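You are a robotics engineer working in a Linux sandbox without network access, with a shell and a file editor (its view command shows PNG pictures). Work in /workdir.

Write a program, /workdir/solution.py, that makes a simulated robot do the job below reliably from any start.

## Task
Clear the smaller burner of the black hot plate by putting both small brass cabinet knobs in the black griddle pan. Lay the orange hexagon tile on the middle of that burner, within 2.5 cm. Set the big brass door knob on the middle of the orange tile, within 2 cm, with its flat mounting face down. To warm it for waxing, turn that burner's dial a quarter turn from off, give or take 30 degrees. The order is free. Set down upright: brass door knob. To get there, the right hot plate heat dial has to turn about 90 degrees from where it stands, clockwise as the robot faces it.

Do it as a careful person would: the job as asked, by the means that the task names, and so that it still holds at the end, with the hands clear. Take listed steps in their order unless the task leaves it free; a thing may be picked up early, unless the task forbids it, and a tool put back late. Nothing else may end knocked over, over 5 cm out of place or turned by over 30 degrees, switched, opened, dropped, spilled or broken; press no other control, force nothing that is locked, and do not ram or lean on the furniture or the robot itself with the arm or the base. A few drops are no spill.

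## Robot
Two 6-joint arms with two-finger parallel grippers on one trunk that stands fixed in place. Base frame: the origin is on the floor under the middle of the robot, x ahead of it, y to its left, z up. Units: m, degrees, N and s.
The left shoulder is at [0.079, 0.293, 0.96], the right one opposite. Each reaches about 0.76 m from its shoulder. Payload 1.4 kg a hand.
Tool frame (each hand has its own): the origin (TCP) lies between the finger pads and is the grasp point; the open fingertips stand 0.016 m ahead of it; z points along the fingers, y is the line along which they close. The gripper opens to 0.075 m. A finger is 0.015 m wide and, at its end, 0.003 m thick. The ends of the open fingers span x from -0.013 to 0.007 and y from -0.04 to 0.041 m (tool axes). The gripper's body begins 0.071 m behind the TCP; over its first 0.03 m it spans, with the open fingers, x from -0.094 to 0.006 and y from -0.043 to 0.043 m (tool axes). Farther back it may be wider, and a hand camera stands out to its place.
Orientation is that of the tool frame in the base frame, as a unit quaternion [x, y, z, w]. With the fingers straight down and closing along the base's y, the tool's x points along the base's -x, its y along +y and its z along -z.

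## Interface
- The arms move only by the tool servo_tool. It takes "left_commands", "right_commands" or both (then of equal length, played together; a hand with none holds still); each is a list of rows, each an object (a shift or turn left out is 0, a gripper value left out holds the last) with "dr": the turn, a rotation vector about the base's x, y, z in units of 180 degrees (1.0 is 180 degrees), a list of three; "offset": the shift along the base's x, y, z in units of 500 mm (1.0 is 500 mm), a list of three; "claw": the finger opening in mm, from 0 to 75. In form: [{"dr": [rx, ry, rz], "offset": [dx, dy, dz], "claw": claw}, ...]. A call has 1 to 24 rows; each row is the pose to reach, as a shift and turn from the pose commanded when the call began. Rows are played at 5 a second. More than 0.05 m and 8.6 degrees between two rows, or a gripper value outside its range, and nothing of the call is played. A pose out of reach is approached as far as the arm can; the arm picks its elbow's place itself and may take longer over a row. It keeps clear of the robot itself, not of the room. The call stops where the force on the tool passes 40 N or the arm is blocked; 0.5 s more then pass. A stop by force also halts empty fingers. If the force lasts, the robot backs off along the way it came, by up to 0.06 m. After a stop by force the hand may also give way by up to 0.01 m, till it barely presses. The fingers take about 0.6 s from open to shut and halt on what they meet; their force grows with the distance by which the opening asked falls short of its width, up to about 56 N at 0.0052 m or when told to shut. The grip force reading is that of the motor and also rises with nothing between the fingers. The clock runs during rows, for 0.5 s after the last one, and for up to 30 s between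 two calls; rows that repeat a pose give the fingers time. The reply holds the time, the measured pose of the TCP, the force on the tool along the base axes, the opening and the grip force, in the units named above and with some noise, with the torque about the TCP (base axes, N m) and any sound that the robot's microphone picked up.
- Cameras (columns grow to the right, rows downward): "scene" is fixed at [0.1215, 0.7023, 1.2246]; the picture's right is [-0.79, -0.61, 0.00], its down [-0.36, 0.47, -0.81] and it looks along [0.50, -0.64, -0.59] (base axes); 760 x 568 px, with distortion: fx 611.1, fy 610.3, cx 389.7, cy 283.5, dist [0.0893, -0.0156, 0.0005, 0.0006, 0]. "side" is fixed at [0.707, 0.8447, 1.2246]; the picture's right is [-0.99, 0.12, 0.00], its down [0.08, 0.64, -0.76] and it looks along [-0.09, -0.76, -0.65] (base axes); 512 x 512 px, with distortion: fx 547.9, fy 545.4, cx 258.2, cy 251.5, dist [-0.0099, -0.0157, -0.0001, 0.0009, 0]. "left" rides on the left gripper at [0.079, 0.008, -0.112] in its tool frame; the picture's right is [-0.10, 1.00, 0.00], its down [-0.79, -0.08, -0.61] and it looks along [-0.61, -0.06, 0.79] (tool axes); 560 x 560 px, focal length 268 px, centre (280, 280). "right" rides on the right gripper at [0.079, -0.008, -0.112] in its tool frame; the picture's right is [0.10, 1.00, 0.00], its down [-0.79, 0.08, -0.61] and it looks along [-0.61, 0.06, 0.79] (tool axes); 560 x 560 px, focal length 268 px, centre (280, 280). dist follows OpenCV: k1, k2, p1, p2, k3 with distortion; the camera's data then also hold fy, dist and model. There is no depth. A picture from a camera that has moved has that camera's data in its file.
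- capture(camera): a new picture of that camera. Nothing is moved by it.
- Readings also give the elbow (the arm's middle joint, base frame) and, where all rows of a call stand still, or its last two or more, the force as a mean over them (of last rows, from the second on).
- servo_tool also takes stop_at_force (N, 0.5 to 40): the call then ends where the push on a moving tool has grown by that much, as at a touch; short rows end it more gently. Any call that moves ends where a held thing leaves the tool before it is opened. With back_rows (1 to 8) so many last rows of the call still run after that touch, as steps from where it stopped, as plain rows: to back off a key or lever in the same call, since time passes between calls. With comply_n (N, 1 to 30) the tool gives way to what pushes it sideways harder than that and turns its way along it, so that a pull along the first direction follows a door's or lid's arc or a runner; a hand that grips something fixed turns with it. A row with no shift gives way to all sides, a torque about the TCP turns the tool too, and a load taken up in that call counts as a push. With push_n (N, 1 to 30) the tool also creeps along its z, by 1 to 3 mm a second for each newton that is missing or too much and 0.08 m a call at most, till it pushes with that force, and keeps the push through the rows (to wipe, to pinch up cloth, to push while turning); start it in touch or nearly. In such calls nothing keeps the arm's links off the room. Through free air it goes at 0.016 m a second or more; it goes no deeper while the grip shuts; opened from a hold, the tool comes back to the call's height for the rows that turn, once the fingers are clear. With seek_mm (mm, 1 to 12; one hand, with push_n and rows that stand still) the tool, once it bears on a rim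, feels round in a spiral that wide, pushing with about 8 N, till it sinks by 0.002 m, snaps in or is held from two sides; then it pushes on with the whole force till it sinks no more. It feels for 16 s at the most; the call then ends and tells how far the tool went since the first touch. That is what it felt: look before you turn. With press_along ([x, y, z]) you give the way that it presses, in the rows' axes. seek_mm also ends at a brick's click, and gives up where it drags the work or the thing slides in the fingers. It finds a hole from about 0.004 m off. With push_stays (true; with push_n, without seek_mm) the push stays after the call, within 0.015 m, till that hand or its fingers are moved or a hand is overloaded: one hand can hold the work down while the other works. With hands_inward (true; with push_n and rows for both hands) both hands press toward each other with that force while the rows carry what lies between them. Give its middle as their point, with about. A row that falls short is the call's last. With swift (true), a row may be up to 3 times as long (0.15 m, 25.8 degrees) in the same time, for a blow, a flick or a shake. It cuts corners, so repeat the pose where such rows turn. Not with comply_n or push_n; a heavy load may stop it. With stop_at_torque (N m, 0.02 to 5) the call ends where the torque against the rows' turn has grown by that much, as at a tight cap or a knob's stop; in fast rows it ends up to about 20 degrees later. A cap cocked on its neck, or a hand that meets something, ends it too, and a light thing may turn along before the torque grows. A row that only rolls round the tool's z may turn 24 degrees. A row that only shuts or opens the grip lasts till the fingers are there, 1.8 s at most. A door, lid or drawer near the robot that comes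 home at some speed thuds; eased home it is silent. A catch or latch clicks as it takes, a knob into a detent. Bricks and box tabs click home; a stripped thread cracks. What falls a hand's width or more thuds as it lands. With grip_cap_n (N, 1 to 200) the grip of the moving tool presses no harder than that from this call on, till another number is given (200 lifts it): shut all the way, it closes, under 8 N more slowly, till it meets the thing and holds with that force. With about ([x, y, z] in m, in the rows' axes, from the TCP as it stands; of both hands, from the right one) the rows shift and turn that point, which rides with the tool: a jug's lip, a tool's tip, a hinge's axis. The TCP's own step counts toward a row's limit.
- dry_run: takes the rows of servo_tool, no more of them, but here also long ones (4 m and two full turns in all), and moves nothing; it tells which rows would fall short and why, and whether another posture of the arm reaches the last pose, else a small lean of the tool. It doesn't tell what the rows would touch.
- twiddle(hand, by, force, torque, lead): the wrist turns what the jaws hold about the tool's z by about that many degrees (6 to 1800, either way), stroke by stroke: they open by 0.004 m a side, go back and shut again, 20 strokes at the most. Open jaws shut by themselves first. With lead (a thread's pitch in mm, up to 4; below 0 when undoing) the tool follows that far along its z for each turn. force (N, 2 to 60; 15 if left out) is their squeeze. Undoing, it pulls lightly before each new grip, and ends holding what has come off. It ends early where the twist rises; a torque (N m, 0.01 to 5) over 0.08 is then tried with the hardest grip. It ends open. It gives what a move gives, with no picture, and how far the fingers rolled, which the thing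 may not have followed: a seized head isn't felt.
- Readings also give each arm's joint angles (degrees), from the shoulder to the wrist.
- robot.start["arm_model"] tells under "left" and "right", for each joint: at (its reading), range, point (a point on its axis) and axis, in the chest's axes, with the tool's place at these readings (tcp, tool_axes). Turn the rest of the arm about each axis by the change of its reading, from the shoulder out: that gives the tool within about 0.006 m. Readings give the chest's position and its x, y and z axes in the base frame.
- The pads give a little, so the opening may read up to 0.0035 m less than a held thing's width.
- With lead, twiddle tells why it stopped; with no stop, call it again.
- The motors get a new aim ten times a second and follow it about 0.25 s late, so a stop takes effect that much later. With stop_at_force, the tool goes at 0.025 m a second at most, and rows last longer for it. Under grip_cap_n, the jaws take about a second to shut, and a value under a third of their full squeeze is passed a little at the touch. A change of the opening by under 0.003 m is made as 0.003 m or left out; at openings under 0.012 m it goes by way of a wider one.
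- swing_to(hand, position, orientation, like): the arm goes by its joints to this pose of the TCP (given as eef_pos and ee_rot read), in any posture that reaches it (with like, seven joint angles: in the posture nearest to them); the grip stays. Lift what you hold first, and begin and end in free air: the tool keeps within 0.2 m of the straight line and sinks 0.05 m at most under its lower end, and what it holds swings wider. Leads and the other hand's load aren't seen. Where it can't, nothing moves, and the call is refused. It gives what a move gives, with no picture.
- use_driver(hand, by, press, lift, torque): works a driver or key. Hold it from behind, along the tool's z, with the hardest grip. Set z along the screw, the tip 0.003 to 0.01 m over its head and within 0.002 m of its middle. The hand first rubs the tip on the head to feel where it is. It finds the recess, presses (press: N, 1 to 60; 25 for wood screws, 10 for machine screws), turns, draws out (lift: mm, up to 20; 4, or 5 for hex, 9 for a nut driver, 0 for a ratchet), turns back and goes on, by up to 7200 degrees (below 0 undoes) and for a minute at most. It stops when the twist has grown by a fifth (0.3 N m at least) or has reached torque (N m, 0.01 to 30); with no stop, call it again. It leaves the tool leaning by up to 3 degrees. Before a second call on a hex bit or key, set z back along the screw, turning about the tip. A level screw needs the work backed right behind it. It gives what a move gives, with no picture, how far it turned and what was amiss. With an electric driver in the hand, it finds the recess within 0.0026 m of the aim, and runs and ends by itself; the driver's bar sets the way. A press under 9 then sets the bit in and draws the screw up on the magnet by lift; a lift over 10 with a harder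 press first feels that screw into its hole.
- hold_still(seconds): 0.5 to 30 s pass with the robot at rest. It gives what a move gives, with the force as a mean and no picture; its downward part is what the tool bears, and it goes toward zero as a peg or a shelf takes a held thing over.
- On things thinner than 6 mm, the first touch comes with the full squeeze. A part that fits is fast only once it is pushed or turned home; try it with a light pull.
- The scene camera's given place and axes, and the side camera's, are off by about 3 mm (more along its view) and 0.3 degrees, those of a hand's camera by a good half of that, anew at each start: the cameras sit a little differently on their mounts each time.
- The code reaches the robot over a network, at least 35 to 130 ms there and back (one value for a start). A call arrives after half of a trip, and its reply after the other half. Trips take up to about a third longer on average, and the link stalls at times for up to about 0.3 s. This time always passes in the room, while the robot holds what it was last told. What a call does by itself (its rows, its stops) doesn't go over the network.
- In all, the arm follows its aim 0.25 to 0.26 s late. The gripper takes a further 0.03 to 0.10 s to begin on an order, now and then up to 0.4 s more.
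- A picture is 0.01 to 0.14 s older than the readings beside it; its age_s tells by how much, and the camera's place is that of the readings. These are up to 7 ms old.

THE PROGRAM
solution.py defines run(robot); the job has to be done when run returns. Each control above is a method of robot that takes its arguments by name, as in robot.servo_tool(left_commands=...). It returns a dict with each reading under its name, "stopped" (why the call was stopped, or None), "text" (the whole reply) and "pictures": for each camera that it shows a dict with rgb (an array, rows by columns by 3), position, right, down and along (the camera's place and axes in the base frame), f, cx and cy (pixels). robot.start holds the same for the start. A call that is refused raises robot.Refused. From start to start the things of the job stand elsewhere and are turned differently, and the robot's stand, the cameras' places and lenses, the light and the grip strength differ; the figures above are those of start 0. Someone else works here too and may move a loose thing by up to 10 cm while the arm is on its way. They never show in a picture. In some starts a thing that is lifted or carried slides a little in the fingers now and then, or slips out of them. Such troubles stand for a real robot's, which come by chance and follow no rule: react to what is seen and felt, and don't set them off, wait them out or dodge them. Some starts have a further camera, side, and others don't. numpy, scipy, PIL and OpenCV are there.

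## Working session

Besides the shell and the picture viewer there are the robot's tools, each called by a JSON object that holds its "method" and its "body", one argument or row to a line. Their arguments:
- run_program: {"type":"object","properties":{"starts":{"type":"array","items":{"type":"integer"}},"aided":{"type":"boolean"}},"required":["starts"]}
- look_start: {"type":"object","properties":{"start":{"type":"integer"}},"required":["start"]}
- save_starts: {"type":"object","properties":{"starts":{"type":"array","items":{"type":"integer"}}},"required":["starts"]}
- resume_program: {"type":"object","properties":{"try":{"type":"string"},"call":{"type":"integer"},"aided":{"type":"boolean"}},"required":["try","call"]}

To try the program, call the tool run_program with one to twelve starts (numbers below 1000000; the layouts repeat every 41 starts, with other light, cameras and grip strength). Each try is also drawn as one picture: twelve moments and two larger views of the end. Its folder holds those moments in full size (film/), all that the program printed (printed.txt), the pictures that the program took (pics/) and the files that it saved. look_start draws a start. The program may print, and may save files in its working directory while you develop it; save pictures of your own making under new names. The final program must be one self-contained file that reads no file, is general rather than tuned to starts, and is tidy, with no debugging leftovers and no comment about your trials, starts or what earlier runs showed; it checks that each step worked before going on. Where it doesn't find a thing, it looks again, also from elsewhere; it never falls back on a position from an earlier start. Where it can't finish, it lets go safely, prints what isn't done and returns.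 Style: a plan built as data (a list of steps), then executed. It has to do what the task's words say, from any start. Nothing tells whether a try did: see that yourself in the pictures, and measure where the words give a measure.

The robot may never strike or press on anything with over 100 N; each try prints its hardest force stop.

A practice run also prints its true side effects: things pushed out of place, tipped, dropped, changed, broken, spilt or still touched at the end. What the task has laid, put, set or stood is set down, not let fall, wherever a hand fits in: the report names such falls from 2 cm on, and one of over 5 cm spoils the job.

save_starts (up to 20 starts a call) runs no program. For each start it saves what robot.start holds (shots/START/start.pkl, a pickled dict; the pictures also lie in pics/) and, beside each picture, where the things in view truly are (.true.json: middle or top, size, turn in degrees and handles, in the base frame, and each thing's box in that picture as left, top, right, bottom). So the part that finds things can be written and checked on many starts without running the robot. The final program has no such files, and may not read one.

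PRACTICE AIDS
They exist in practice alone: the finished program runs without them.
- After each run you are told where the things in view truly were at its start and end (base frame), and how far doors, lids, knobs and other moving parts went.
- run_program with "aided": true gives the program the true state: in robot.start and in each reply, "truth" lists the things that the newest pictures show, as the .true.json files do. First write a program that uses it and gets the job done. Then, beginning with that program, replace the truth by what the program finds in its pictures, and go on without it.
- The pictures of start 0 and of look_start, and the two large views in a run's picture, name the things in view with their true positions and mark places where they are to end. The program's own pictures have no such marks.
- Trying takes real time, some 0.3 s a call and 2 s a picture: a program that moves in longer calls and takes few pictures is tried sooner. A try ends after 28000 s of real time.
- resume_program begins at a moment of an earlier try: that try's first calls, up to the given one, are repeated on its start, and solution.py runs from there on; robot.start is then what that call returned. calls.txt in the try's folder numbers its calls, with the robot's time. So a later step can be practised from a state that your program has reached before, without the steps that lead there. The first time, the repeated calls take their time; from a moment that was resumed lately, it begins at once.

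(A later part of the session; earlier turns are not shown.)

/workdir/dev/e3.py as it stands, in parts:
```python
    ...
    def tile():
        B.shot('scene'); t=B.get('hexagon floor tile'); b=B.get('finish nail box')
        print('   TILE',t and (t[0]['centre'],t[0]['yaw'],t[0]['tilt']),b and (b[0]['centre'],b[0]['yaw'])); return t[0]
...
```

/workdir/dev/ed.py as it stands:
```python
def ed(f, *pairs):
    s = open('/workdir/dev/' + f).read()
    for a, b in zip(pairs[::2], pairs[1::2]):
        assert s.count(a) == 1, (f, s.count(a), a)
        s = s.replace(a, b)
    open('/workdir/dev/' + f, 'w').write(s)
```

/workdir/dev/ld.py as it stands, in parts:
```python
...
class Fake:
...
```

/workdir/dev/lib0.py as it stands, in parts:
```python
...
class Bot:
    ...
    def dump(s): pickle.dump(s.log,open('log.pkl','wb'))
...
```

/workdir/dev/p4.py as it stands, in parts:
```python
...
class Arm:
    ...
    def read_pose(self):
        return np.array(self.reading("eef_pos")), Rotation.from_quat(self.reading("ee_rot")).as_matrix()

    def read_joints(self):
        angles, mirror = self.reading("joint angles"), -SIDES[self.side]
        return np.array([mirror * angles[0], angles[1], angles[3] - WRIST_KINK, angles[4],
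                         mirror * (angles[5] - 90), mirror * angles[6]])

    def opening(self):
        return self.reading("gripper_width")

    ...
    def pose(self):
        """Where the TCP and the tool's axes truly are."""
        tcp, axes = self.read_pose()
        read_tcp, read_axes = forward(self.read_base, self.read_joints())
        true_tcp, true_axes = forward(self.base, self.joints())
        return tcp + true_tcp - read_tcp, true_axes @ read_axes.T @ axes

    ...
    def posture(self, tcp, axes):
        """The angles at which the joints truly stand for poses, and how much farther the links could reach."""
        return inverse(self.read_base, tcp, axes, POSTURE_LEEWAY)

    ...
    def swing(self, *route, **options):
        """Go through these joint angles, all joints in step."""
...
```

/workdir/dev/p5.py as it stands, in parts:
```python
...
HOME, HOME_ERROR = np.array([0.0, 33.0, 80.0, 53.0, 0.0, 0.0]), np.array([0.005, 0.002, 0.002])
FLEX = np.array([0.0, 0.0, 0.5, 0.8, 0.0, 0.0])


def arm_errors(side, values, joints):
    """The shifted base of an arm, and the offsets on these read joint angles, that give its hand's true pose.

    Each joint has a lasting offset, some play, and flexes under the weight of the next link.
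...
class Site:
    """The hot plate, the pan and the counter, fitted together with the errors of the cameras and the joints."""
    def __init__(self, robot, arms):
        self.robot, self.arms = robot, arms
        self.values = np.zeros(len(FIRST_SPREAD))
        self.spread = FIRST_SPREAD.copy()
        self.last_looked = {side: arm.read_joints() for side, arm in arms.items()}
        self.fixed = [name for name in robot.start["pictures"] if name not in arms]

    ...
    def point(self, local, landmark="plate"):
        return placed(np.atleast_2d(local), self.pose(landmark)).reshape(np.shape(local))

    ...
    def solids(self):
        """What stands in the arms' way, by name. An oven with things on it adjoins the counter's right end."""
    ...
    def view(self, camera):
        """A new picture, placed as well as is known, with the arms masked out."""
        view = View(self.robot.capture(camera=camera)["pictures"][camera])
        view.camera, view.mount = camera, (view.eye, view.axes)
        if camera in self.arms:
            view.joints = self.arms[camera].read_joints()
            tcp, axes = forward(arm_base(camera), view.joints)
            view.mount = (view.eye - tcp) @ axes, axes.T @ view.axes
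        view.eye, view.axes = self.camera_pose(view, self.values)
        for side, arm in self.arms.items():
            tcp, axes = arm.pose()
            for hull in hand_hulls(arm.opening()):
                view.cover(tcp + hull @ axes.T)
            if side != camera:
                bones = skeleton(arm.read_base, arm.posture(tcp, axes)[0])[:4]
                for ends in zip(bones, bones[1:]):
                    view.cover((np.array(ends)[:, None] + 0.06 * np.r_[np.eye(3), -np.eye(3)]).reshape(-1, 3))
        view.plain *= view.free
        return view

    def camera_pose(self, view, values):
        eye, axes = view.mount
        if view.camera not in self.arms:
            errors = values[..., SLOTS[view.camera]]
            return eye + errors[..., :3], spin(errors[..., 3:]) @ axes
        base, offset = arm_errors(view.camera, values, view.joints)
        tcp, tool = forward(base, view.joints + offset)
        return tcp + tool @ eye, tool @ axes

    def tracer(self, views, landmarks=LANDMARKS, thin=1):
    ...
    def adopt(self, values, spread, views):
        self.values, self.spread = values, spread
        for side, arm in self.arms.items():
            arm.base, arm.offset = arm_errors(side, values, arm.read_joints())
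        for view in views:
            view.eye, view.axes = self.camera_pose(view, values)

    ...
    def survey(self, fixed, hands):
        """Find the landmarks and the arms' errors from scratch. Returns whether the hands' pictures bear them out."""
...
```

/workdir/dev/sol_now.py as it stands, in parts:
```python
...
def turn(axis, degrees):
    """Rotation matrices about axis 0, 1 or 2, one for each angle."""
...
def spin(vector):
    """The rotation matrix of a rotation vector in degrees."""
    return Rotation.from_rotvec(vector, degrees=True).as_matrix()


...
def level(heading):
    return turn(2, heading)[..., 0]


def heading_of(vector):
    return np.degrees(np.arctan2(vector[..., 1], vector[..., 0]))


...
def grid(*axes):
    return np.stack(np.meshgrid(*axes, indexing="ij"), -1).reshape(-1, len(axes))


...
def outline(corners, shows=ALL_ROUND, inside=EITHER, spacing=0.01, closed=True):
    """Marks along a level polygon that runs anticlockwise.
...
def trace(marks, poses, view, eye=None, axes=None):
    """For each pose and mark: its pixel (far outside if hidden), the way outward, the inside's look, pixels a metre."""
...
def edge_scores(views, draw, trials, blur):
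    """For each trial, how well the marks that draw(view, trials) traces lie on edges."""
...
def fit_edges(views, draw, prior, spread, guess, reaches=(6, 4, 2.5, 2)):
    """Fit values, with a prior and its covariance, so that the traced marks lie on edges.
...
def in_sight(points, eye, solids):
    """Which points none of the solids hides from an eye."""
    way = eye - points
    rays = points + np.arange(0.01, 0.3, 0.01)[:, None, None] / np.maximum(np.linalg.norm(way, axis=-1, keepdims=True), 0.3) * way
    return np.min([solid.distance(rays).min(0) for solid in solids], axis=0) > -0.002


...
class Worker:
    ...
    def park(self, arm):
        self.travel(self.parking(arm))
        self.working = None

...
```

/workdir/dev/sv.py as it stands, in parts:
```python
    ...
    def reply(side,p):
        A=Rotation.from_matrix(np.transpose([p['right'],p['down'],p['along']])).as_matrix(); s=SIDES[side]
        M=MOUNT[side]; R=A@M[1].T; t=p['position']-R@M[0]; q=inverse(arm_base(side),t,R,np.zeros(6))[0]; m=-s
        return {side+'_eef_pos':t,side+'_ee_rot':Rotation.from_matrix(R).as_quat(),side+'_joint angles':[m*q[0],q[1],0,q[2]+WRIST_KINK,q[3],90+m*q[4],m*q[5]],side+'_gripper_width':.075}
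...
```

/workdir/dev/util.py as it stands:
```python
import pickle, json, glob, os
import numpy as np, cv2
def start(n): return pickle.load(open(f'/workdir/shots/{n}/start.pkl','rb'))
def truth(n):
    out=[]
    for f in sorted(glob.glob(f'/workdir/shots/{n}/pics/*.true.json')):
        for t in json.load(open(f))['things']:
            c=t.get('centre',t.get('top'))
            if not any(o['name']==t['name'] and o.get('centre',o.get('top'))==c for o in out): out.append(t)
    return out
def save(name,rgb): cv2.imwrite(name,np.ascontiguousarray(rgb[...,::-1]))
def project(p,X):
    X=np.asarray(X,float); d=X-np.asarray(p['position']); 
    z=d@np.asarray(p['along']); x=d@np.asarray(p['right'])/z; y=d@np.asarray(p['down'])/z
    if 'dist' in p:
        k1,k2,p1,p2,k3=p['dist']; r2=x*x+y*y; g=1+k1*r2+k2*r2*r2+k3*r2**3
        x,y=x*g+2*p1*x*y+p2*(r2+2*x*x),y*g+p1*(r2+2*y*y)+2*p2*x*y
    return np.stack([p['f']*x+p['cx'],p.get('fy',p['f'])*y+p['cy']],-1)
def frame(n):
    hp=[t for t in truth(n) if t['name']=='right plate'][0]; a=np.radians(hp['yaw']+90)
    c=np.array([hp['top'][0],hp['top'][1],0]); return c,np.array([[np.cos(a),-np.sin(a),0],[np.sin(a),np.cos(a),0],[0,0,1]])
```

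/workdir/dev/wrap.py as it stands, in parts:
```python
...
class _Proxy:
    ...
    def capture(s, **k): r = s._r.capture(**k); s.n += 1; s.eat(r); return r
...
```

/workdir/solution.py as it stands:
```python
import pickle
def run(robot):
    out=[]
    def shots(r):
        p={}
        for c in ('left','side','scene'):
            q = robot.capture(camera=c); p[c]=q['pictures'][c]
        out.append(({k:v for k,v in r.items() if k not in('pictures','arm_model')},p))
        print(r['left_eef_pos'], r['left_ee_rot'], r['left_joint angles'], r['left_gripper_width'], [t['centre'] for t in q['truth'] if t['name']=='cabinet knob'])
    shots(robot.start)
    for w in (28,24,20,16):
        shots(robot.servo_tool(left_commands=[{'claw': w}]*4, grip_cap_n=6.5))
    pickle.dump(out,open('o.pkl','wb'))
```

View /workdir/dev/c1.png

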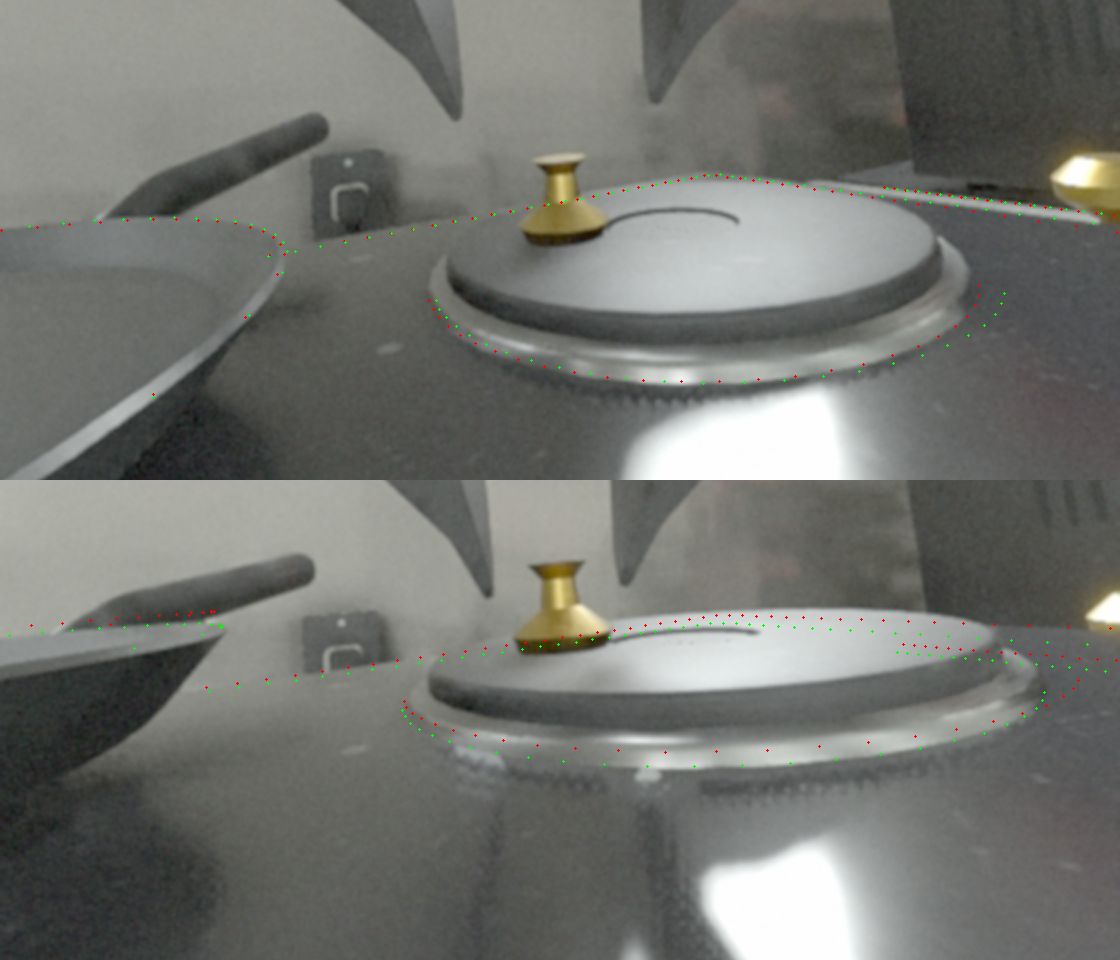

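```bash
cd /workdir/dev; cat > e.py <<'E'
from ed import ed
ed('p5.py', '''FLEX = np.array([0.0, 0.0, 0.5, 0.8, 0.0, 0.0])
''', '''FLEX = np.array([0.0, 0.0, 0.5, 0.8, 0.0, 0.0])
# How a hand's camera may sit off its given place (along its own axes), and the edges of a finger that tell (tool axes).
MOUNT_SHIFTS, MOUNT_DOUBT = grid(*[np.linspace(-0.0048, 0.0048, 25)] * 2, np.linspace(-0.009, 0.009, 31)), [0.0015, 0.0015, 0.003]
FINGER_EDGES = (np.array([(-0.0439, 0.0014, -0.029), (-0.0058, -0.0004, 0.0132)]),
                np.array([(0.0061, 0.0027, 0.0122), (0.006, 0.0073, -0.0127), (0.006, 0.0181, -0.0384)]))
''',
'''        self.fixed = [name''', '''        self.mount_scores = dict.fromkeys(arms, -0.05 * np.square(MOUNT_SHIFTS / MOUNT_DOUBT).sum(1))
        self.fixed = [name''',
'''            view.mount = (view.eye - tcp) @ axes, axes.T @ view.axes
''', '''            view.mount = (view.eye - tcp) @ axes, axes.T @ view.axes
            self.check_mount(view, self.arms[camera])
''',
'''    def camera_pose(self, view, values):
''', '''    def check_mount(self, view, arm):
        """Gather evidence of where a hand's camera sits, from where the open fingers show in its picture."""
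        if arm.opening() < 0.04:
            return
        tcp, tool = arm.read_pose()
        eye, axes = (view.eye - tcp) @ tool, tool.T @ view.axes
        marks = np.concatenate([outline((edge + arm.opening() / 2 * Y) * [1, side, 1], spacing=0.004, closed=False)
                                for edge in FINGER_EDGES for side in (1, -1)])
        poses = -MOUNT_SHIFTS @ axes.T @ np.eye(3, 4)
        scores = edge_scores([view], lambda view, trials: trace(marks, trials, view, eye, axes), poses, 1.0)
        self.mount_scores[arm.side] = self.mount_scores[arm.side] + scores

    def camera_pose(self, view, values):
''',
'''        return tcp + tool @ eye, tool @ axes
''', '''        return tcp + tool @ (eye + axes @ MOUNT_SHIFTS[self.mount_scores[view.camera].argmax()]), tool @ axes
''')
E
python e.py; cat > t50.py <<'E'
exec(open('ld.py').read())
import pickle
M,E=pickle.load(open('fingM.pkl','rb')); D=[]
for n in range(60):
    r=Fake(n); arms={s:Arm(r,s) for s in SIDES}; site=Site(r,arms)
    for i,c in enumerate(SIDES):
        t=time.time(); site.view(c); t=time.time()-t; s=site.mount_scores[c]; m=MOUNT_SHIFTS[s.argmax()]*1e3; d=m-E[42+2*n+i][:3]; D.append(d)
        if abs(d).max()>1.2: print(n,c,m,E[42+2*n+i][:3],s.max().round(1),round(t,2))
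print(np.mean(D,0).round(2).tolist(),np.std(D,0).round(2).tolist())
E
OMP_NUM_THREADS=1 python t50.py
```

```text
1 left [ 2.8 -0.4  4.8] [ 0.4  1.  -3.7] 6.1 0.29
4 right [ 1.6 -0.4 -3. ] [ 1.6 -1.2 -0.7] 6.8 0.29
6 right [ 1.2 -1.2 -6.6] [ 1.  -1.6 -5.4] 7.4 0.29
19 right [-0.4 -0.4 -4.8] [-0.3 -0.9 -3.2] 8.5 0.31
20 left [1.2 1.2 7.2] [1.2 1.9 5.5] 8.3 0.31
27 right [ 2.   3.6 -1.2] [1.8 2.6 0.5] 6.8 0.31
35 right [1.6 1.2 0.6] [1.7 0.7 1.8] 6.9 0.31
36 left [ 0.4 -2.8  4.8] [ 0.4 -1.9  3.1] 6.2 0.33
55 left [ 1.6 -2.   4.2] [ 1.6 -1.2  2.7] 6.5 0.3
[0.04, -0.02, 0.11] [0.25, 0.33, 1.04]
```

```bash
cd /workdir/dev; cat p[1-9].py > ../solution.py; cat >> ../solution.py <<'E'

import pickle
def run(robot):
    job=Job(robot); job.survey(0); site=job.site; out=[]
    print('values',site.values.round(4).tolist())
    for arm in job.arms:
        print(arm.side,'base',(arm.base-arm.read_base).round(4),'off',arm.offset.round(1),'mount',MOUNT_SHIFTS[site.mount_scores[arm.side].argmax()])
        if job.working not in (None,arm): job.park(job.working)
        job.working=arm; arm.within_reach=lambda j:j
        target=site.point([0,0.16 if arm.side=='left' else -0.02,0]); sw=heading_of(target-arm.read_base)
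        try:
          for bend in (85,65,50,38,29,22,17,13,10,7.5,17,38):
            lift=90-bend*0.49; q=np.array([sw,lift,bend,174-lift-bend-WRIST_KINK,0,0])
            arm.swing(q+arm.offset,learn=False)
            p=robot.capture(camera=arm.side)['pictures'][arm.side]
            out.append((arm.side,bend,{s:{k:v for k,v in a.reply.items() if k not in('pictures','arm_model','truth')} for s,a in site.arms.items()},p))
        except Trouble as t: print(bend,t)
    pickle.dump((site.values,site.mount_scores,out),open('o.pkl','wb'))
E
```

```text
(no output)
```

{"method": "run_program", "body": {
  "starts": [17,103,20,5],
  "aided": true
}}

```text
start 17: the program ran to its end; ended at 72 s after 58 calls; force stops 0; side effects: none; picture: runs/045_start17/film.png
truly, at the start (base frame, m): cabinet knob middle [0.59, 0.03, 0.527], turned -180.0 degrees; griddle pan middle [0.686, 0.217, 0.537], turned -30.0 degrees; cabinet knob middle [0.65, 0.05, 0.527], turned -180.0 degrees; hexagon floor tile middle [0.5, -0.22, 0.493], turned 180.0 degrees; right plate top [0.64, 0.015, 0.515], turned -90.0 degrees; brass door knob middle [0.618, -0.259, 0.472], turned -149.0 degrees; right hot plate heat dial middle [0.499, 0.015, 0.479], turned to 210.0 degrees (shut 210.0, open 0.0); soda cup middle [0.53, -0.475, 0.815], turned 180.0 degrees; finish nail box middle [0.5, -0.22, 0.465], turned 180.0 degrees; left hot plate heat dial middle [0.499, 0.265, 0.479], turned to 210.0 degrees (shut 210.0, open 0.0); hot plate middle [0.635, 0.14, 0.477], turned -90.0 degrees; takeout box middle [0.7, -0.51, 0.77], turned -90.0 degrees
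truly, at the end (base frame, m): cabinet knob middle [0.59, 0.03, 0.527], turned -180.0 degrees; griddle pan middle [0.686, 0.217, 0.537], turned -30.0 degrees; cabinet knob middle [0.65, 0.05, 0.527], turned -180.0 degrees; hexagon floor tile middle [0.5, -0.22, 0.493], turned 180.0 degrees; right plate top [0.64, 0.015, 0.515], turned -90.0 degrees; brass door knob middle [0.618, -0.259, 0.472], turned -149.0 degrees; right hot plate heat dial middle [0.499, 0.015, 0.479], turned to 210.0 degrees (shut 210.0, open 0.0); finish nail box middle [0.5, -0.22, 0.465], turned 180.0 degrees; hot plate middle [0.635, 0.14, 0.477], turned -90.0 degrees; soda cup middle [0.53, -0.475, 0.815], turned 180.0 degrees; left hot plate heat dial middle [0.499, 0.265, 0.479], turned to 210.0 degrees (shut 210.0, open 0.0)
truly, parts that move: right hot plate heat dial turns from 210 (shut) to 0 (open) degrees: 210 at the start, 210 to 210 on the way, 210 at the end; left hot plate heat dial turns from 210 (shut) to 0 (open) degrees: 210 at the start, 210 to 210 on the way, 210 at the end
values [0.6406, 0.0149, 0.4406, -0.173, 0.6215, 0.255, 0.3998, -0.3999, -0.1077, 0.0019, -0.0011, -0.001, -0.0594, -0.1192, 0.3526, 0.0007, 0.0011, -0.0003, 0.0498, -0.1327, -0.3079, 0.0346, -0.0248, -0.041, -4.1419, 0.3122, -4.4026, 0.0078, 0.0008, -0.0108, -2.3253, 0.8942, 1.1991, 0.0028, -0.0047, 0.0026, -0.0202, 0.0144, -0.0515, 0.0086, -0.002, 0.0188, 0.0164, 0.018, 0.0154, -0.0008, -0.0002, 0.0, -0.0009, 0.0002, 0.0004]
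left base [-0.0137  0.0059  0.0042] off [ 0.  -0.   0.3 -3.9  0.3 -4.5] mount [-0.0016 -0.0008  0.0018]
38 the left arm was stopped: stopped in row 3 (left hand): the arm was blocked; the commanded pose is now the measured one
right base [-0.0057 -0.0001  0.0039] off [ 0.  -0.   0.5 -2.3  0.9  1.2] mount [ 0.     -0.002  -0.0018]

start 103: the program ran to its end; ended at 73 s after 56 calls; force stops 1, the hardest at 40 N; side effects: none; picture: runs/045_start103/film.png
truly, at the start (base frame, m): cabinet knob middle [0.59, -0.02, 0.527], turned 180.0 degrees; griddle pan middle [0.686, 0.167, 0.537], turned -30.0 degrees; cabinet knob middle [0.65, 0.0, 0.527], turned 180.0 degrees; hexagon floor tile middle [0.5, -0.27, 0.493], turned 180.0 degrees; right plate top [0.64, -0.035, 0.515], turned -90.0 degrees; brass door knob middle [0.594, -0.27, 0.472], turned -1.0 degrees; right hot plate heat dial middle [0.499, -0.035, 0.479], turned to 210.0 degrees (shut 210.0, open 0.0); soda cup middle [0.53, -0.525, 0.815], turned 180.0 degrees; left hot plate heat dial middle [0.499, 0.215, 0.479], turned to 210.0 degrees (shut 210.0, open 0.0); finish nail box middle [0.5, -0.27, 0.465], turned 180.0 degrees; hot plate middle [0.635, 0.09, 0.477], turned -90.0 degrees
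truly, at the end (base frame, m): cabinet knob middle [0.59, -0.02, 0.527], turned 180.0 degrees; griddle pan middle [0.686, 0.167, 0.537], turned -30.0 degrees; cabinet knob middle [0.65, 0.0, 0.527], turned 180.0 degrees; hexagon floor tile middle [0.5, -0.27, 0.493], turned 180.0 degrees; right plate top [0.64, -0.035, 0.515], turned -90.0 degrees; brass door knob middle [0.594, -0.27, 0.472], turned -1.0 degrees; right hot plate heat dial middle [0.499, -0.035, 0.479], turned to 210.0 degrees (shut 210.0, open 0.0); finish nail box middle [0.5, -0.27, 0.465], turned 180.0 degrees; hot plate middle [0.635, 0.09, 0.477], turned -90.0 degrees; left hot plate heat dial middle [0.499, 0.215, 0.479], turned to 210.0 degrees (shut 210.0, open 0.0); soda cup middle [0.53, -0.525, 0.815], turned 180.0 degrees
truly, parts that move: right hot plate heat dial turns from 210 (shut) to 0 (open) degrees: 210 at the start, 210 to 210 on the way, 210 at the end; left hot plate heat dial turns from 210 (shut) to 0 (open) degrees: 210 at the start, 210 to 210 on the way, 210 at the end
values [0.64, -0.0366, 0.4414, 0.1483, 0.6195, 0.2034, 0.4014, -0.4518, 0.0905, 0.0029, -0.0015, -0.0006, 0.1563, -0.3023, 0.179, -0.0007, 0.001, 0.0005, 0.0321, 0.0662, 0.006, -0.0201, 0.0704, 0.0572, 3.1543, -0.7302, -0.8452, 0.0245, 0.0273, 0.0304, 1.0554, 0.4392, -1.3819, 0.0155, 0.043, 0.0839, 0.1061, -0.0427, -0.0037, -0.007, 0.0056, 0.0275, 0.0417, 0.0264, -0.0196, -0.001, 0.0008, -0.0001, -0.0004, -0.0005, 0.0004]
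left base [ 0.0176  0.0014 -0.0003] off [-0.   0.1  0.5  3.6 -0.8 -0.8] mount [ 0.     -0.0004  0.0012]
17 the left arm was stopped: stopped in row 2 (left hand): the force on the tool passed its limit at 40 N (the readings are from after the stop); the commanded pose is now the measured one
right base [ 0.0093 -0.0003  0.0018] off [ 0.   0.   0.6  1.1  0.5 -1.4] mount [0.0012 0.     0.0024]

start 20: the program ran to its end; ended at 71 s after 54 calls; force stops 1, the hardest at 40 N; side effects: none; picture: runs/045_start20/film.png
truly, at the start (base frame, m): cabinet knob middle [0.64, 0.08, 0.527], turned 180.0 degrees; griddle pan middle [0.736, 0.267, 0.537], turned -30.0 degrees; cabinet knob middle [0.7, 0.1, 0.527], turned 180.0 degrees; hexagon floor tile middle [0.55, -0.17, 0.493], turned 180.0 degrees; right plate top [0.69, 0.065, 0.515], turned -90.0 degrees; brass door knob middle [0.687, -0.189, 0.472], turned -136.0 degrees; right hot plate heat dial middle [0.549, 0.065, 0.479], turned to 210.0 degrees (shut 210.0, open 0.0); soda cup middle [0.58, -0.425, 0.815], turned 180.0 degrees; finish nail box middle [0.55, -0.17, 0.465], turned 180.0 degrees; left hot plate heat dial middle [0.549, 0.315, 0.479], turned to 210.0 degrees (shut 210.0, open 0.0); hot plate middle [0.685, 0.19, 0.477], turned -90.0 degrees; takeout box middle [0.75, -0.46, 0.77], turned -90.0 degrees
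truly, at the end (base frame, m): cabinet knob middle [0.64, 0.08, 0.527], turned 180.0 degrees; griddle pan middle [0.736, 0.267, 0.537], turned -30.0 degrees; cabinet knob middle [0.7, 0.1, 0.527], turned 180.0 degrees; hexagon floor tile middle [0.55, -0.17, 0.493], turned 180.0 degrees; right plate top [0.69, 0.065, 0.515], turned -90.0 degrees; brass door knob middle [0.687, -0.189, 0.472], turned -136.0 degrees; right hot plate heat dial middle [0.549, 0.065, 0.479], turned to 210.0 degrees (shut 210.0, open 0.0); finish nail box middle [0.55, -0.17, 0.465], turned 180.0 degrees; soda cup middle [0.58, -0.425, 0.815], turned 180.0 degrees; hot plate middle [0.685, 0.19, 0.477], turned -90.0 degrees
truly, parts that move: right hot plate heat dial turns from 210 (shut) to 0 (open) degrees: 210 at the start, 210 to 210 on the way, 210 at the end; left hot plate heat dial turns from 210 (shut) to 0 (open) degrees: 210 at the start, 210 to 210 on the way, 210 at the end
values [0.6906, 0.0644, 0.4395, -0.0064, 0.6707, 0.3046, 0.4508, -0.3493, -0.0603, 0.0016, 0.0022, 0.0013, 0.2785, 0.0471, 0.1962, 0.0005, -0.0016, 0.001, -0.0141, 0.0092, 0.051, -0.0316, 0.0021, -0.0273, -1.3616, -2.4305, 3.4637, 0.0372, 0.0689, 0.0524, 2.8558, 1.1622, 0.348, -0.0101, 0.0443, 0.0219, -0.0324, -0.0625, 0.0386, 0.0014, 0.029, 0.0743, 0.1183, 0.0409, 0.0016, -0.0001, -0.0001, -0.0016, -0.0012, -0.0003, 0.0005]
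left base [-0.001  -0.0076  0.001 ] off [-0.   0.   0.4 -1.1 -2.5  3.5] mount [0.0012 0.002  0.0048]
right base [0.0162 0.0006 0.0006] off [0.  0.1 0.6 3.  1.2 0.3] mount [ 0.0012 -0.0004 -0.0018]
7.5 the right arm was stopped: stopped in row 2 (right hand): the force on the tool passed its limit at 40 N (the readings are from after the stop); the commanded pose is now the measured one

start 5: the program ran to its end; ended at 68 s after 56 calls; force stops 1, the hardest at 40 N; side effects: none; picture: runs/045_start5/film.png
truly, at the start (base frame, m): cabinet knob middle [0.59, 0.03, 0.527], turned 180.0 degrees; griddle pan middle [0.686, 0.217, 0.537], turned -30.0 degrees; cabinet knob middle [0.65, 0.05, 0.527], turned 180.0 degrees; hexagon floor tile middle [0.5, -0.22, 0.493], turned 180.0 degrees; right plate top [0.64, 0.015, 0.515], turned -90.0 degrees; brass door knob middle [0.608, -0.169, 0.472], turned -41.0 degrees; right hot plate heat dial middle [0.499, 0.015, 0.479], turned to 210.0 degrees (shut 210.0, open 0.0); soda cup middle [0.53, -0.475, 0.815], turned 180.0 degrees; finish nail box middle [0.5, -0.22, 0.465], turned 180.0 degrees; left hot plate heat dial middle [0.499, 0.265, 0.479], turned to 210.0 degrees (shut 210.0, open 0.0); hot plate middle [0.635, 0.14, 0.477], turned -90.0 degrees; takeout box middle [0.7, -0.51, 0.77], turned -90.0 degrees; microwave door middle [0.448, -0.614, 0.591], turned to 0.0 degrees (shut 0.0, open 100.0)
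truly, at the end (base frame, m): cabinet knob middle [0.59, 0.03, 0.527], turned 180.0 degrees; griddle pan middle [0.686, 0.217, 0.537], turned -30.0 degrees; cabinet knob middle [0.65, 0.05, 0.527], turned 180.0 degrees; hexagon floor tile middle [0.5, -0.22, 0.493], turned 180.0 degrees; right plate top [0.64, 0.015, 0.515], turned -90.0 degrees; brass door knob middle [0.608, -0.169, 0.472], turned -41.0 degrees; right hot plate heat dial middle [0.499, 0.015, 0.479], turned to 210.0 degrees (shut 210.0, open 0.0); finish nail box middle [0.5, -0.22, 0.465], turned 180.0 degrees; hot plate middle [0.635, 0.14, 0.477], turned -90.0 degrees; soda cup middle [0.53, -0.475, 0.815], turned 180.0 degrees; left hot plate heat dial middle [0.499, 0.265, 0.479], turned to 210.0 degrees (shut 210.0, open 0.0)
truly, parts that move: right hot plate heat dial turns from 210 (shut) to 0 (open) degrees: 210 at the start, 210 to 210 on the way, 210 at the end; left hot plate heat dial turns from 210 (shut) to 0 (open) degrees: 210 at the start, 210 to 210 on the way, 210 at the end; microwave door turns from 0 (shut) to 100 (open) degrees: 0 at the start, 0 to 0 on the way, 0 at the end
values [0.6398, 0.0147, 0.4434, -0.1201, 0.6202, 0.2546, 0.3999, -0.4001, -0.0774, 0.0012, -0.0015, -0.0011, 0.2362, -0.0349, 0.0493, 0.0001, 0.0018, -0.0019, 0.0132, 0.0373, 0.0241, -0.0281, -0.0001, 0.014, -0.8332, 1.1747, 0.1057, 0.0267, 0.0404, 0.0616, 2.2614, -1.2748, -0.2418, 0.0098, -0.0242, 0.0014, 0.0201, 0.0155, 0.0057, -0.0127, -0.0136, 0.0257, 0.07, -0.015, -0.0082, -0.0004, 0.0006, 0.0011, -0.0003, -0.0007, 0.0014]
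left base [0.0012 0.0061 0.0037] off [-0.  -0.   0.4 -0.6  1.2  0.1] mount [ 0.0004 -0.0036  0.0012]
right base [ 0.0146 -0.0064  0.0019] off [ 0.   0.   0.6  2.4 -1.3 -0.2] mount [-0.0008 -0.0008 -0.0024]
17 the right arm was stopped: stopped in row 2 (right hand): the force on the tool passed its limit at 40 N (the readings are from after the stop); the commanded pose is now the measured one
```

```bash
cd /workdir/dev; cat > t51.py <<'E'
exec(open('ld.py').read())
import pickle
rows=[]
for d in sorted(glob.glob('../runs/045_*')):
    vals,ms,out=pickle.load(open(d+'/o.pkl','rb')); last=None
    for side,bend,reps,p in out:
        class R: start=dict(reps[side],pictures={'left':0,'right':0})
        arms={s:Arm(R,s) for s in SIDES}
        for s,a in arms.items(): a.reply=reps[s]
        site=Site(R,arms); site.adopt(vals.copy(),FIRST_SPREAD*0.05,[]); site.mount_scores=dict(ms); site.check_mount=lambda *a:0
        v=site.view(side,dict(pictures={side:p})); arm=arms[side]; tcp,ax=arm.pose()
        scr=[site.solids()[name] for name in ("plate","pan","pan rim")]
        L={k:m[in_sight(site.point(m[:,:3],k),v.eye,scr)] for k,m in LANDMARKS.items()}
        def draw(view,T):
            rot=spin(T[:,3:]); eye=tcp+T[:,:3]+rot@(v.eye-tcp); axes=rot@v.axes
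            return np.concatenate([trace(L[k],np.tile(site.pose(k),(len(T),1)),view,eye[:,None],axes) for k in L],1)
        S=np.diag([.01]*3+[1.]*3)**2; u=level(arm.read_joints()[0])
        best=max([fit_edges([v],draw,np.zeros(6),S,np.r_[dx*u+dz*Z,0,0,0],(8,6,4,2.5,2,2)) for dx in(-.012,-.006,0) for dz in (-.005,0,.005)],key=lambda f:f[2])
        P=turn(2,arm.read_joints()[0]); q=arm.read_joints()
        if last!=side: print(d[8:],side,'shift',(arm.base-arm.read_base)@P*1e3); last=side
        post=arm.posture(tcp+best[0][:3],spin(best[0][3:])@ax)[0]
        print('  ',q[1:4],'model',arm.posture(tcp,ax)[0][1:4],'true',post[1:4],'d',best[0][:3]@P*1e3,best[0][3:]@P,'sd',np.sqrt(np.diag(best[1]))[:3]*1e3,round(best[2]),best[3])
        rows.append((d,side,q,arm.base-arm.read_base,arm.offset,best[0],best[1]))
pickle.dump(rows,open('str.pkl','wb'))
E
OMP_NUM_THREADS=1 python t51.py
```

```text
045_start103 left shift [16.4  6.6 -0.3]
   [48.1 85.6 26.8] model [50.9 80.7 32.9] true [50.9 80.8 32.7] d [ 0.  -3.9 -0.4] [-0.3 -0.1 -0.2] sd [1.5 0.9 1.5] 180 256
   [57.9 65.5 36.5] model [61.4 59.1 43.5] true [61.1 59.7 43. ] d [-0.4 -3.8  0.4] [-0.2 -0.2 -0.1] sd [1.4 0.8 1. ] 189 269
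   [65.3 50.4 44.2] model [70.  41.6 52.4] true [69.6 42.4 52. ] d [-0.6 -3.5  0.9] [-0.2 -0.1 -0.1] sd [1.3 0.8 0.8] 180 273
   [70.9 39.  49.9] model [77.2 27.  59.6] true [76.1 29.  58.7] d [-1.5 -3.5  1.1] [-0.2 -0.1 -0. ] sd [1.3 0.8 0.7] 175 272
   [75.2 30.5 54. ] model [85.5 10.3 68.1] true [82.8 15.6 65.5] d [-2.4 -3.4  1.1] [-0.3 -0.  -0.1] sd [1.3 0.8 0.7] 163 263
   [78.4 24.4 57.3] model [87.3  7.  69.9] true [87.2  7.  69.9] d [-4.3 -3.6  1. ] [-0.3 -0.1 -0.1] sd [1.3 0.8 0.7] 166 262
   [80.6 19.7 59.8] model [87.3  7.  69.9] true [87.1  7.  70. ] d [-6.7 -3.8  1.2] [-0.3 -0.  -0.1] sd [1.3 0.8 0.7] 168 262
   [81.7 17.1 61.2] model [87.   7.  69.9] true [86.9  7.  70. ] d [-8.9 -3.4  1.4] [-0.3 -0.1 -0.1] sd [1.3 0.8 0.7] 164 262
   [83.1 13.8 63. ] model [86.9  7.  70.2] true [86.8  7.  70.4] d [-13.3  -3.    1. ] [-0.3  0.1 -0.1] sd [1.3 0.8 0.7] 166 262
   [84.9 14.4 64.4] model [88.9  7.  71.8] true [86.7 11.4 69.5] d [-13.8  -3.7   1. ] [-0.3 -0.1 -0.1] sd [1.3 0.8 0.7] 168 256
045_start103 right shift [ 8.5 -3.8  1.8]
   [49.4 84.  27.2] model [50.5 81.6 30.1] true [50.5 81.8 30.1] d [-0.9 -3.3 -0. ] [ 0.3  0.  -0.1] sd [1.  1.7 1. ] 179 263
   [58.9 64.2 37.3] model [60.5 61.1 40.5] true [60.2 61.6 40.3] d [-1.  -2.1  0.4] [ 0.1 -0.  -0.1] sd [1.4 1.2 1.2] 177 249
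   [66.5 49.  44.9] model [68.5 45.  48.6] true [67.8 46.3 47.8] d [-1.4 -0.5  0.4] [-0.  -0.2 -0.1] sd [1.5 1.2 1.3] 145 214
   [72.2 37.3 50.8] model [75.2 31.2 55.7] true [74.5 32.2 55.4] d [-1.4 -0.7  1.8] [-0.1  0.  -0.1] sd [1.6 1.2 1.4] 135 203
   [76.6 28.3 55.4] model [81.1 19.2 61.8] true [79.7 21.6 60.9] d [-1.9 -0.1  2.3] [-0.2  0.  -0. ] sd [1.7 1.2 1.3] 127 199
   [80.4 20.3 59.5] model [87.  7. 68.] true [84.4 11.8 65.8] d [-2.6 -0.5  2.2] [-0.2  0.  -0. ] sd [1.6 1.1 1.2] 132 198
   [82.6 15.9 61.7] model [87.1  7.  68.1] true [86.8  7.  68.5] d [-3.3 -0.5  2.4] [-0.2  0.1 -0. ] sd [1.6 1.1 1.3] 128 197
   [84.7 11.7 63.8] model [87.1  7.  68. ] true [86.8  7.  68.4] d [-4.5 -0.5  2.7] [-0.1  0.1  0. ] sd [1.6 1.1 1.2] 128 195
   [86.6  7.8 65.9] model [87.1  7.  68. ] true [86.9  7.  68.4] d [-7.2 -0.5  2.5] [-0.2  0.1 -0. ] sd [1.6 1.1 1.3] 130 196
   [87.6  5.7 66.9] model [87.1  7.  67.9] true [86.9  7.  68.3] d [-8.9 -0.5  2.3] [-0.2  0.1 -0. ] sd [1.7 1.1 1.3] 125 197
   [83.1 16.2 62.2] model [87.6  7.  68.6] true [86.8  7.  68.3] d [ 2.  -8.4  7.1] [ 1.5 -1.1 -1. ] sd [2.6 1.6 2.9] 51 195
   [72.2 37.4 50.7] model [75.1 31.7 55.3] true [74.4 33.  54.8] d [-2.4 -0.4  0.4] [ 0.   0.2 -0.1] sd [1.6 1.2 1.3] 137 204
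045_start17 left shift [-14.6   2.8   4.2]
   [48.9 84.5 27.3] model [46.  89.6 21.4] true [45.7 89.8 21.2] d [ 0.1 -2.9  0.7] [ 0.1 -0.2 -0.2] sd [1.2 0.9 1.2] 178 288
   [59.  64.  37.8] model [55.5 70.4 31.1] true [55.3 70.5 31. ] d [ 0.3 -2.5  0.7] [ 0.1 -0.1 -0.3] sd [1.3 0.9 0.9] 152 269
   [66.1 49.2 45.3] model [62.1 56.9 38. ] true [62.  56.9 38. ] d [ 0.3 -2.7  0.6] [ 0.1 -0.1 -0.3] sd [1.1 0.8 0.7] 142 254
   [72.  36.8 51.6] model [67.2 46.2 43.4] true [66.6 47.2 42.8] d [-1.  -3.1  0.3] [ 0.1 -0.2 -0.2] sd [1.1 0.8 0.7] 139 247
   [76.5 27.  56.6] model [70.4 38.9 47.1] true [69.3 41.2 45.7] d [-2.4 -2.8 -0.1] [ 0.1 -0.3 -0.2] sd [1.1 0.8 0.7] 141 242
   [80.4 19.9 60.5] model [73.1 34.2 49.8] true [71.3 37.5 47.7] d [-2.  -2.8  1.6] [ 0.  -0.6 -0.2] sd [1.1 0.8 0.7] 140 239
   [83.6 14.3 63.5] model [75.  31.4 51.2] true [71.7 37.2 47.6] d [-3.  -3.3  4.3] [ 0.  -1.1 -0.2] sd [1.1 0.8 0.7] 143 238
   [86.4 10.7 65.8] model [76.9 29.7 52.6] true [72.1 37.8 47.5] d [-2.6 -3.3  7.8] [-0.  -1.9 -0.2] sd [1.1 0.8 0.7] 137 234
   [90.2  5.9 68.6] model [79.2 28.  53.8] true [78.3 26.6 55.4] d [ 4.5 -7.2 13.4] [ 1.1 -0.6 -1.5] sd [2.1 1.2 1.5] 54 236
   [89.9  5.4 67.8] model [78.5 28.4 52.5] true [71.1 43.4 45. ] d [-21.8  -2.2   1. ] [-0.   0.2 -0.3] sd [1.  0.8 0.7] 133 242
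   [81.7 16.3 61.2] model [73.6 32.4 49.6] true [70.8 38.4 46.7] d [-9.4  1.2 -0.9] [-0.5  0.3  0.1] sd [3.3 2.8 2.4] 15 235
045_start17 right shift [-5.2  2.5  3.9]
   [49.  84.1 26.8] model [47.7 86.2 24.3] true [47.7 86.5 23.9] d [-0.7  0.6 -0.9] [ 0.1 -0.1 -0. ] sd [0.9 1.5 1.1] 204 287
   [58.8 64.6 36.8] model [57.2 67.1 34. ] true [57.2 67.2 33.9] d [-0.2  0.3 -0.2] [ 0.1 -0.   0. ] sd [1.2 1.3 1.1] 189 270
   [66.1 49.9 44. ] model [64.3 53.2 40.8] true [63.9 54.1 40.1] d [-1.4 -1.  -0.8] [ 0.2 -0.1  0.1] sd [1.4 1.1 1.3] 157 236
   [72.  37.5 50.6] model [69.8 41.6 46.9] true [69.3 42.6 46.4] d [-1.2  0.7  0.5] [-0.  -0.1  0. ] sd [1.5 1.2 1.4] 154 220
   [77.  27.4 55.7] model [74.3 32.5 51.5] true [73.9 33.4 51. ] d [-1.   1.2  0.1] [-0.1 -0.   0.1] sd [1.5 1.1 1.3] 149 215
   [80.5 20.1 59.5] model [77.2 26.3 54.8] true [77.1 26.5 54.8] d [-0.7  2.1  0.4] [-0.   0.1  0.1] sd [1.5 1.2 1.3] 141 213
   [83.1 14.7 62.3] model [79.  22.7 56.6] true [78.6 23.4 56.4] d [-1.1  3.2  0.8] [-0.1  0.1  0.2] sd [1.6 1.2 1.3] 141 211
   [85.5 10.  64.6] model [80.7 19.3 58.3] true [79.8 21.3 57.5] d [-2.   2.4  0.2] [-0.   0.1  0.2] sd [1.6 1.2 1.3] 137 211
   [85.9  9.  65.3] model [81.1 18.5 58.9] true [79.9 20.8 57.9] d [-2.5  2.3  0.3] [-0.1  0.1  0.1] sd [1.6 1.3 1.3] 137 211
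   [87.2  6.3 66.6] model [81.6 17.5 59.4] true [80.8 19.  58.8] d [-1.7  3.2  0.4] [-0.1  0.1  0.3] sd [1.6 1.3 1.3] 136 209
   [81.8 16.  60.9] model [78.2 22.9 55.9] true [73.  34.8 49.9] d [-16.3  -5.3  -5.3] [-0.3  0.7  0.1] sd [3.5 2.8 3.8] 32 211
   [72.1 38.4 50.5] model [70.  42.3 47. ] true [69.3 46.3 45.6] d [-15.   -0.8  -9.6] [0.1 1.9 0.1] sd [1.4 1.2 1.4] 151 222
045_start20 left shift [-0.1 -7.7  1. ]
   [48.2 85.2 27.2] model [48.1 85.6 26.1] true [48.1 86.  25.5] d [-0.3 -2.  -1.3] [-0.2 -0.2 -0.4] sd [1.2 0.9 1.6] 197 257
   [58.1 64.9 37.5] model [58.  65.4 36.3] true [57.8 65.8 35.9] d [-0.1 -2.8  0. ] [-0.1 -0.2 -0.3] sd [1.3 0.8 1.1] 192 266
   [65.7 49.6 45.3] model [65.6 50.  44.1] true [65.4 50.4 43.8] d [ 0.  -3.1  0.2] [-0.1 -0.2 -0.3] sd [1.2 0.8 0.9] 181 264
   [71.5 37.6 51.3] model [71.4 38.2 50. ] true [71.  38.9 49.5] d [-0.4 -3.5  0.4] [-0.1 -0.2 -0.3] sd [1.2 0.8 0.8] 175 258
   [75.8 28.9 55.7] model [75.6 29.6 54.4] true [75.3 30.3 54. ] d [-0.4 -3.8  0.4] [-0.2 -0.1 -0.3] sd [1.2 0.8 0.7] 170 253
   [79.1 22.1 59.3] model [79.1 22.5 58.1] true [78.8 23.1 57.9] d [-0.2 -3.7  0.6] [-0.2 -0.1 -0.3] sd [1.1 0.8 0.7] 169 253
   [81.7 17.  61.8] model [81.7 17.4 60.6] true [81.3 18.1 60.3] d [-0.2 -3.6  0.7] [-0.1 -0.1 -0.3] sd [1.2 0.8 0.7] 165 250
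   [84.2 11.8 64.5] model [84.3 12.1 63.5] true [83.7 13.1 62.9] d [-0.4 -3.5  0.7] [-0.2 -0.  -0.3] sd [1.2 0.8 0.7] 162 251
   [85.7  8.8 66. ] model [85.7  9.1 65. ] true [85.3  9.8 64.7] d [-0.1 -3.7  0.7] [-0.1 -0.  -0.3] sd [1.2 0.8 0.7] 164 251
   [86.6  6.9 66.9] model [85.9  8.8 64.9] true [85.5  9.5 64.6] d [-0.  -3.9  0.4] [-0.2 -0.1 -0.3] sd [1.2 0.8 0.7] 160 250
   [82.  16.8 61.5] model [81.9 17.4 60.3] true [81.5 18.4 59.8] d [-0.8 -3.5 -0.3] [-0.1  0.  -0.3] sd [1.1 0.8 0.7] 165 251
   [71.5 37.8 50.9] model [71.6 38.1 49.9] true [71.4 38.5 49.6] d [-0.6 -3.3 -0.3] [-0.1 -0.  -0.2] sd [1.2 0.8 0.8] 175 258
045_start20 right shift [14.5 -7.2  0.6]
   [48.6 84.9 27.1] model [51.  80.4 32.9] true [51.4 79.7 33.4] d [ 1.3 -0.9 -0. ] [ 0.   0.2 -0. ] sd [1.8 3.4 1.8] 183 227
   [58.  65.4 37. ] model [61.  59.8 43.2] true [61.3 58.9 44. ] d [ 1.4 -0.6  0.9] [-0.1  0.2 -0. ] sd [1.5 3.  1.3] 171 218
   [65.4 50.4 44.6] model [69.3 42.9 51.8] true [69.4 42.7 52. ] d [ 0.2 -0.5  0.5] [-0.  0.  0.] sd [1.2 1.7 1.1] 167 231
   [71.3 38.3 50.5] model [76.9 27.6 59.5] true [76.3 28.8 58.9] d [-1.2 -0.2  0.5] [-0.1 -0.   0. ] sd [1.2 1.5 1.1] 174 249
   [75.8 29.3 55.1] model [84.3 12.6 67.1] true [82.2 16.9 64.9] d [-2.6 -0.6  0.2] [-0.  0.  0.] sd [1.2 1.5 1. ] 174 252
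   [79.4 22.5 59. ] model [87.3  7.  70.4] true [87.5  7.  70.6] d [-6.  -0.2 -1. ] [0.  0.3 0. ] sd [1.2 1.6 1. ] 163 243
   [81.9 17.4 61.6] model [87.3  7.  70.4] true [87.7  7.  70.9] d [-11.3   0.1  -2.6] [0.  0.8 0. ] sd [1.2 1.6 1. ] 167 235
   [83.4 12.9 63.1] model [86.7  7.  69.5] true [85.6  9.2 68.5] d [-13.    0.1  -0.3] [-0.   0.2  0.1] sd [1.1 1.5 1. ] 179 264
   [84.8 12.9 64.4] model [88.   7.  70.9] true [86.6  9.6 69.7] d [-13.2   0.7   1. ] [0.  0.1 0. ] sd [1.2 1.6 1.1] 159 230
045_start5 left shift [-0.1  6.2  3.7]
   [48.3 85.2 26.5] model [47.7 85.6 26.3] true [47.6 85.7 26.2] d [ 0.6 -2.3  0.7] [-0.1 -0.2 -0.1] sd [1.2 0.8 1.2] 201 294
   [57.9 65.7 36.6] model [57.5 66.1 36.4] true [57.3 66.2 36.5] d [-0.3 -2.5  1.2] [-0.1  0.  -0.2] sd [1.2 0.8 0.9] 179 287
   [65.3 50.6 44.2] model [64.9 51.1 43.9] true [64.8 50.9 44.3] d [-0.  -2.6  1.7] [-0.1  0.1 -0.3] sd [1.1 0.7 0.7] 175 277
   [71.1 38.7 50.3] model [70.7 39.2 50. ] true [70.4 39.2 50.3] d [-0.2 -2.4  2. ] [-0.   0.1 -0.3] sd [1.2 0.7 0.7] 158 267
   [75.1 30.6 54.4] model [74.6 31.1 54.1] true [74.5 31.1 54.4] d [-0.3 -2.2  1.6] [-0.1  0.1 -0.3] sd [1.2 0.8 0.7] 148 260
   [78.6 23.7 57.8] model [78.  24.4 57.4] true [77.9 24.3 57.8] d [-0.4 -2.2  1.6] [-0.1  0.1 -0.3] sd [1.1 0.7 0.6] 155 258
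   [80.9 18.8 60.4] model [80.4 19.5 60. ] true [80.2 19.5 60.3] d [-0.4 -2.1  1.9] [-0.1  0.1 -0.3] sd [1.1 0.7 0.6] 146 255
   [82.5 15.6 62. ] model [82.  16.4 61.5] true [81.3 17.4 61.3] d [-1.  -2.1  1.9] [-0.   0.1 -0.3] sd [1.1 0.7 0.6] 146 255
   [83.8 13.  63.3] model [83.4 13.4 63.1] true [83.5 13.  63.6] d [-0.4 -2.4  1.5] [-0.1  0.1 -0.3] sd [1.2 0.7 0.6] 143 252
   [84.4 11.8 63.9] model [83.9 12.5 63.5] true [84.1 11.8 64.2] d [-0.3 -2.2  1.5] [-0.1  0.2 -0.3] sd [1.2 0.7 0.6] 145 252
   [81.6 17.6 61. ] model [81.  18.4 60.6] true [81.4 17.9 61.1] d [-1.3 -1.7 -0.8] [-0.1  0.4 -0.3] sd [1.1 0.7 0.6] 149 255
   [71.6 38.  50.6] model [71.1 38.6 50.3] true [71.1 38.4 50.8] d [-0.6 -2.2  1.4] [-0.1  0.2 -0.3] sd [1.2 0.7 0.7] 160 266
045_start5 right shift [ 10.1 -12.3   1.9]
   [48.6 84.9 26.9] model [50.  81.9 31.4] true [50.4 80.8 32.5] d [2.  0.5 1.4] [ 0.3  0.3 -0.2] sd [1.3 2.5 1.3] 165 226
   [58.2 65.2 37.2] model [60.  61.6 42. ] true [60.3 60.9 42.6] d [ 1.  -0.7  1.1] [ 0.3  0.1 -0.2] sd [1.2 1.5 1. ] 167 253
   [65.5 50.4 44.6] model [67.9 45.5 50.1] true [66.9 47.5 48.8] d [-2.  -0.   0.5] [ 0.1 -0.4 -0.2] sd [1.7 1.4 1.9] 142 221
   [71.4 38.2 50.8] model [75.  31.1 57.4] true [73.1 34.6 55.4] d [-2.7 -0.4  0.9] [ 0.1 -0.4 -0.1] sd [1.6 1.3 1.5] 143 225
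   [75.7 29.6 55.1] model [80.8 19.4 63.4] true [78.7 23.4 61.3] d [-2.9 -2.3  1.1] [ 0.2 -0.1 -0.1] sd [1.7 1.2 1.4] 145 221
   [79.3 22.1 59. ] model [86.8  7.  69.7] true [82.5 15.9 65.4] d [-5.6 -2.5  0.3] [ 0.2  0.1 -0.2] sd [1.7 1.2 1.4] 146 218
   [81.7 17.7 61.5] model [87.  7. 70.] true [83.7 13.8 66.5] d [-7.7 -1.7  0.3] [ 0.1 -0.  -0.1] sd [1.6 1.2 1.3] 147 214
   [83.9 13.3 63.8] model [87.1  7.  70. ] true [83.4 14.8 66.3] d [-12.8  -1.8  -0.4] [ 0.1  0.4 -0.1] sd [1.7 1.2 1.4] 138 210
   [85.4  9.2 65.1] model [86.6  7.  69.2] true [81.6 17.3 64.4] d [-16.5  -2.1  -0. ] [ 0.1  0.4 -0.2] sd [1.7 1.2 1.3] 148 221
   [86.4 12.  66.4] model [88.9  7.  71.9] true [84.2 16.8 66.9] d [-12.5  -0.7   0.7] [ 0.3 -0.1 -0.2] sd [1.9 1.3 1.7] 123 196
```

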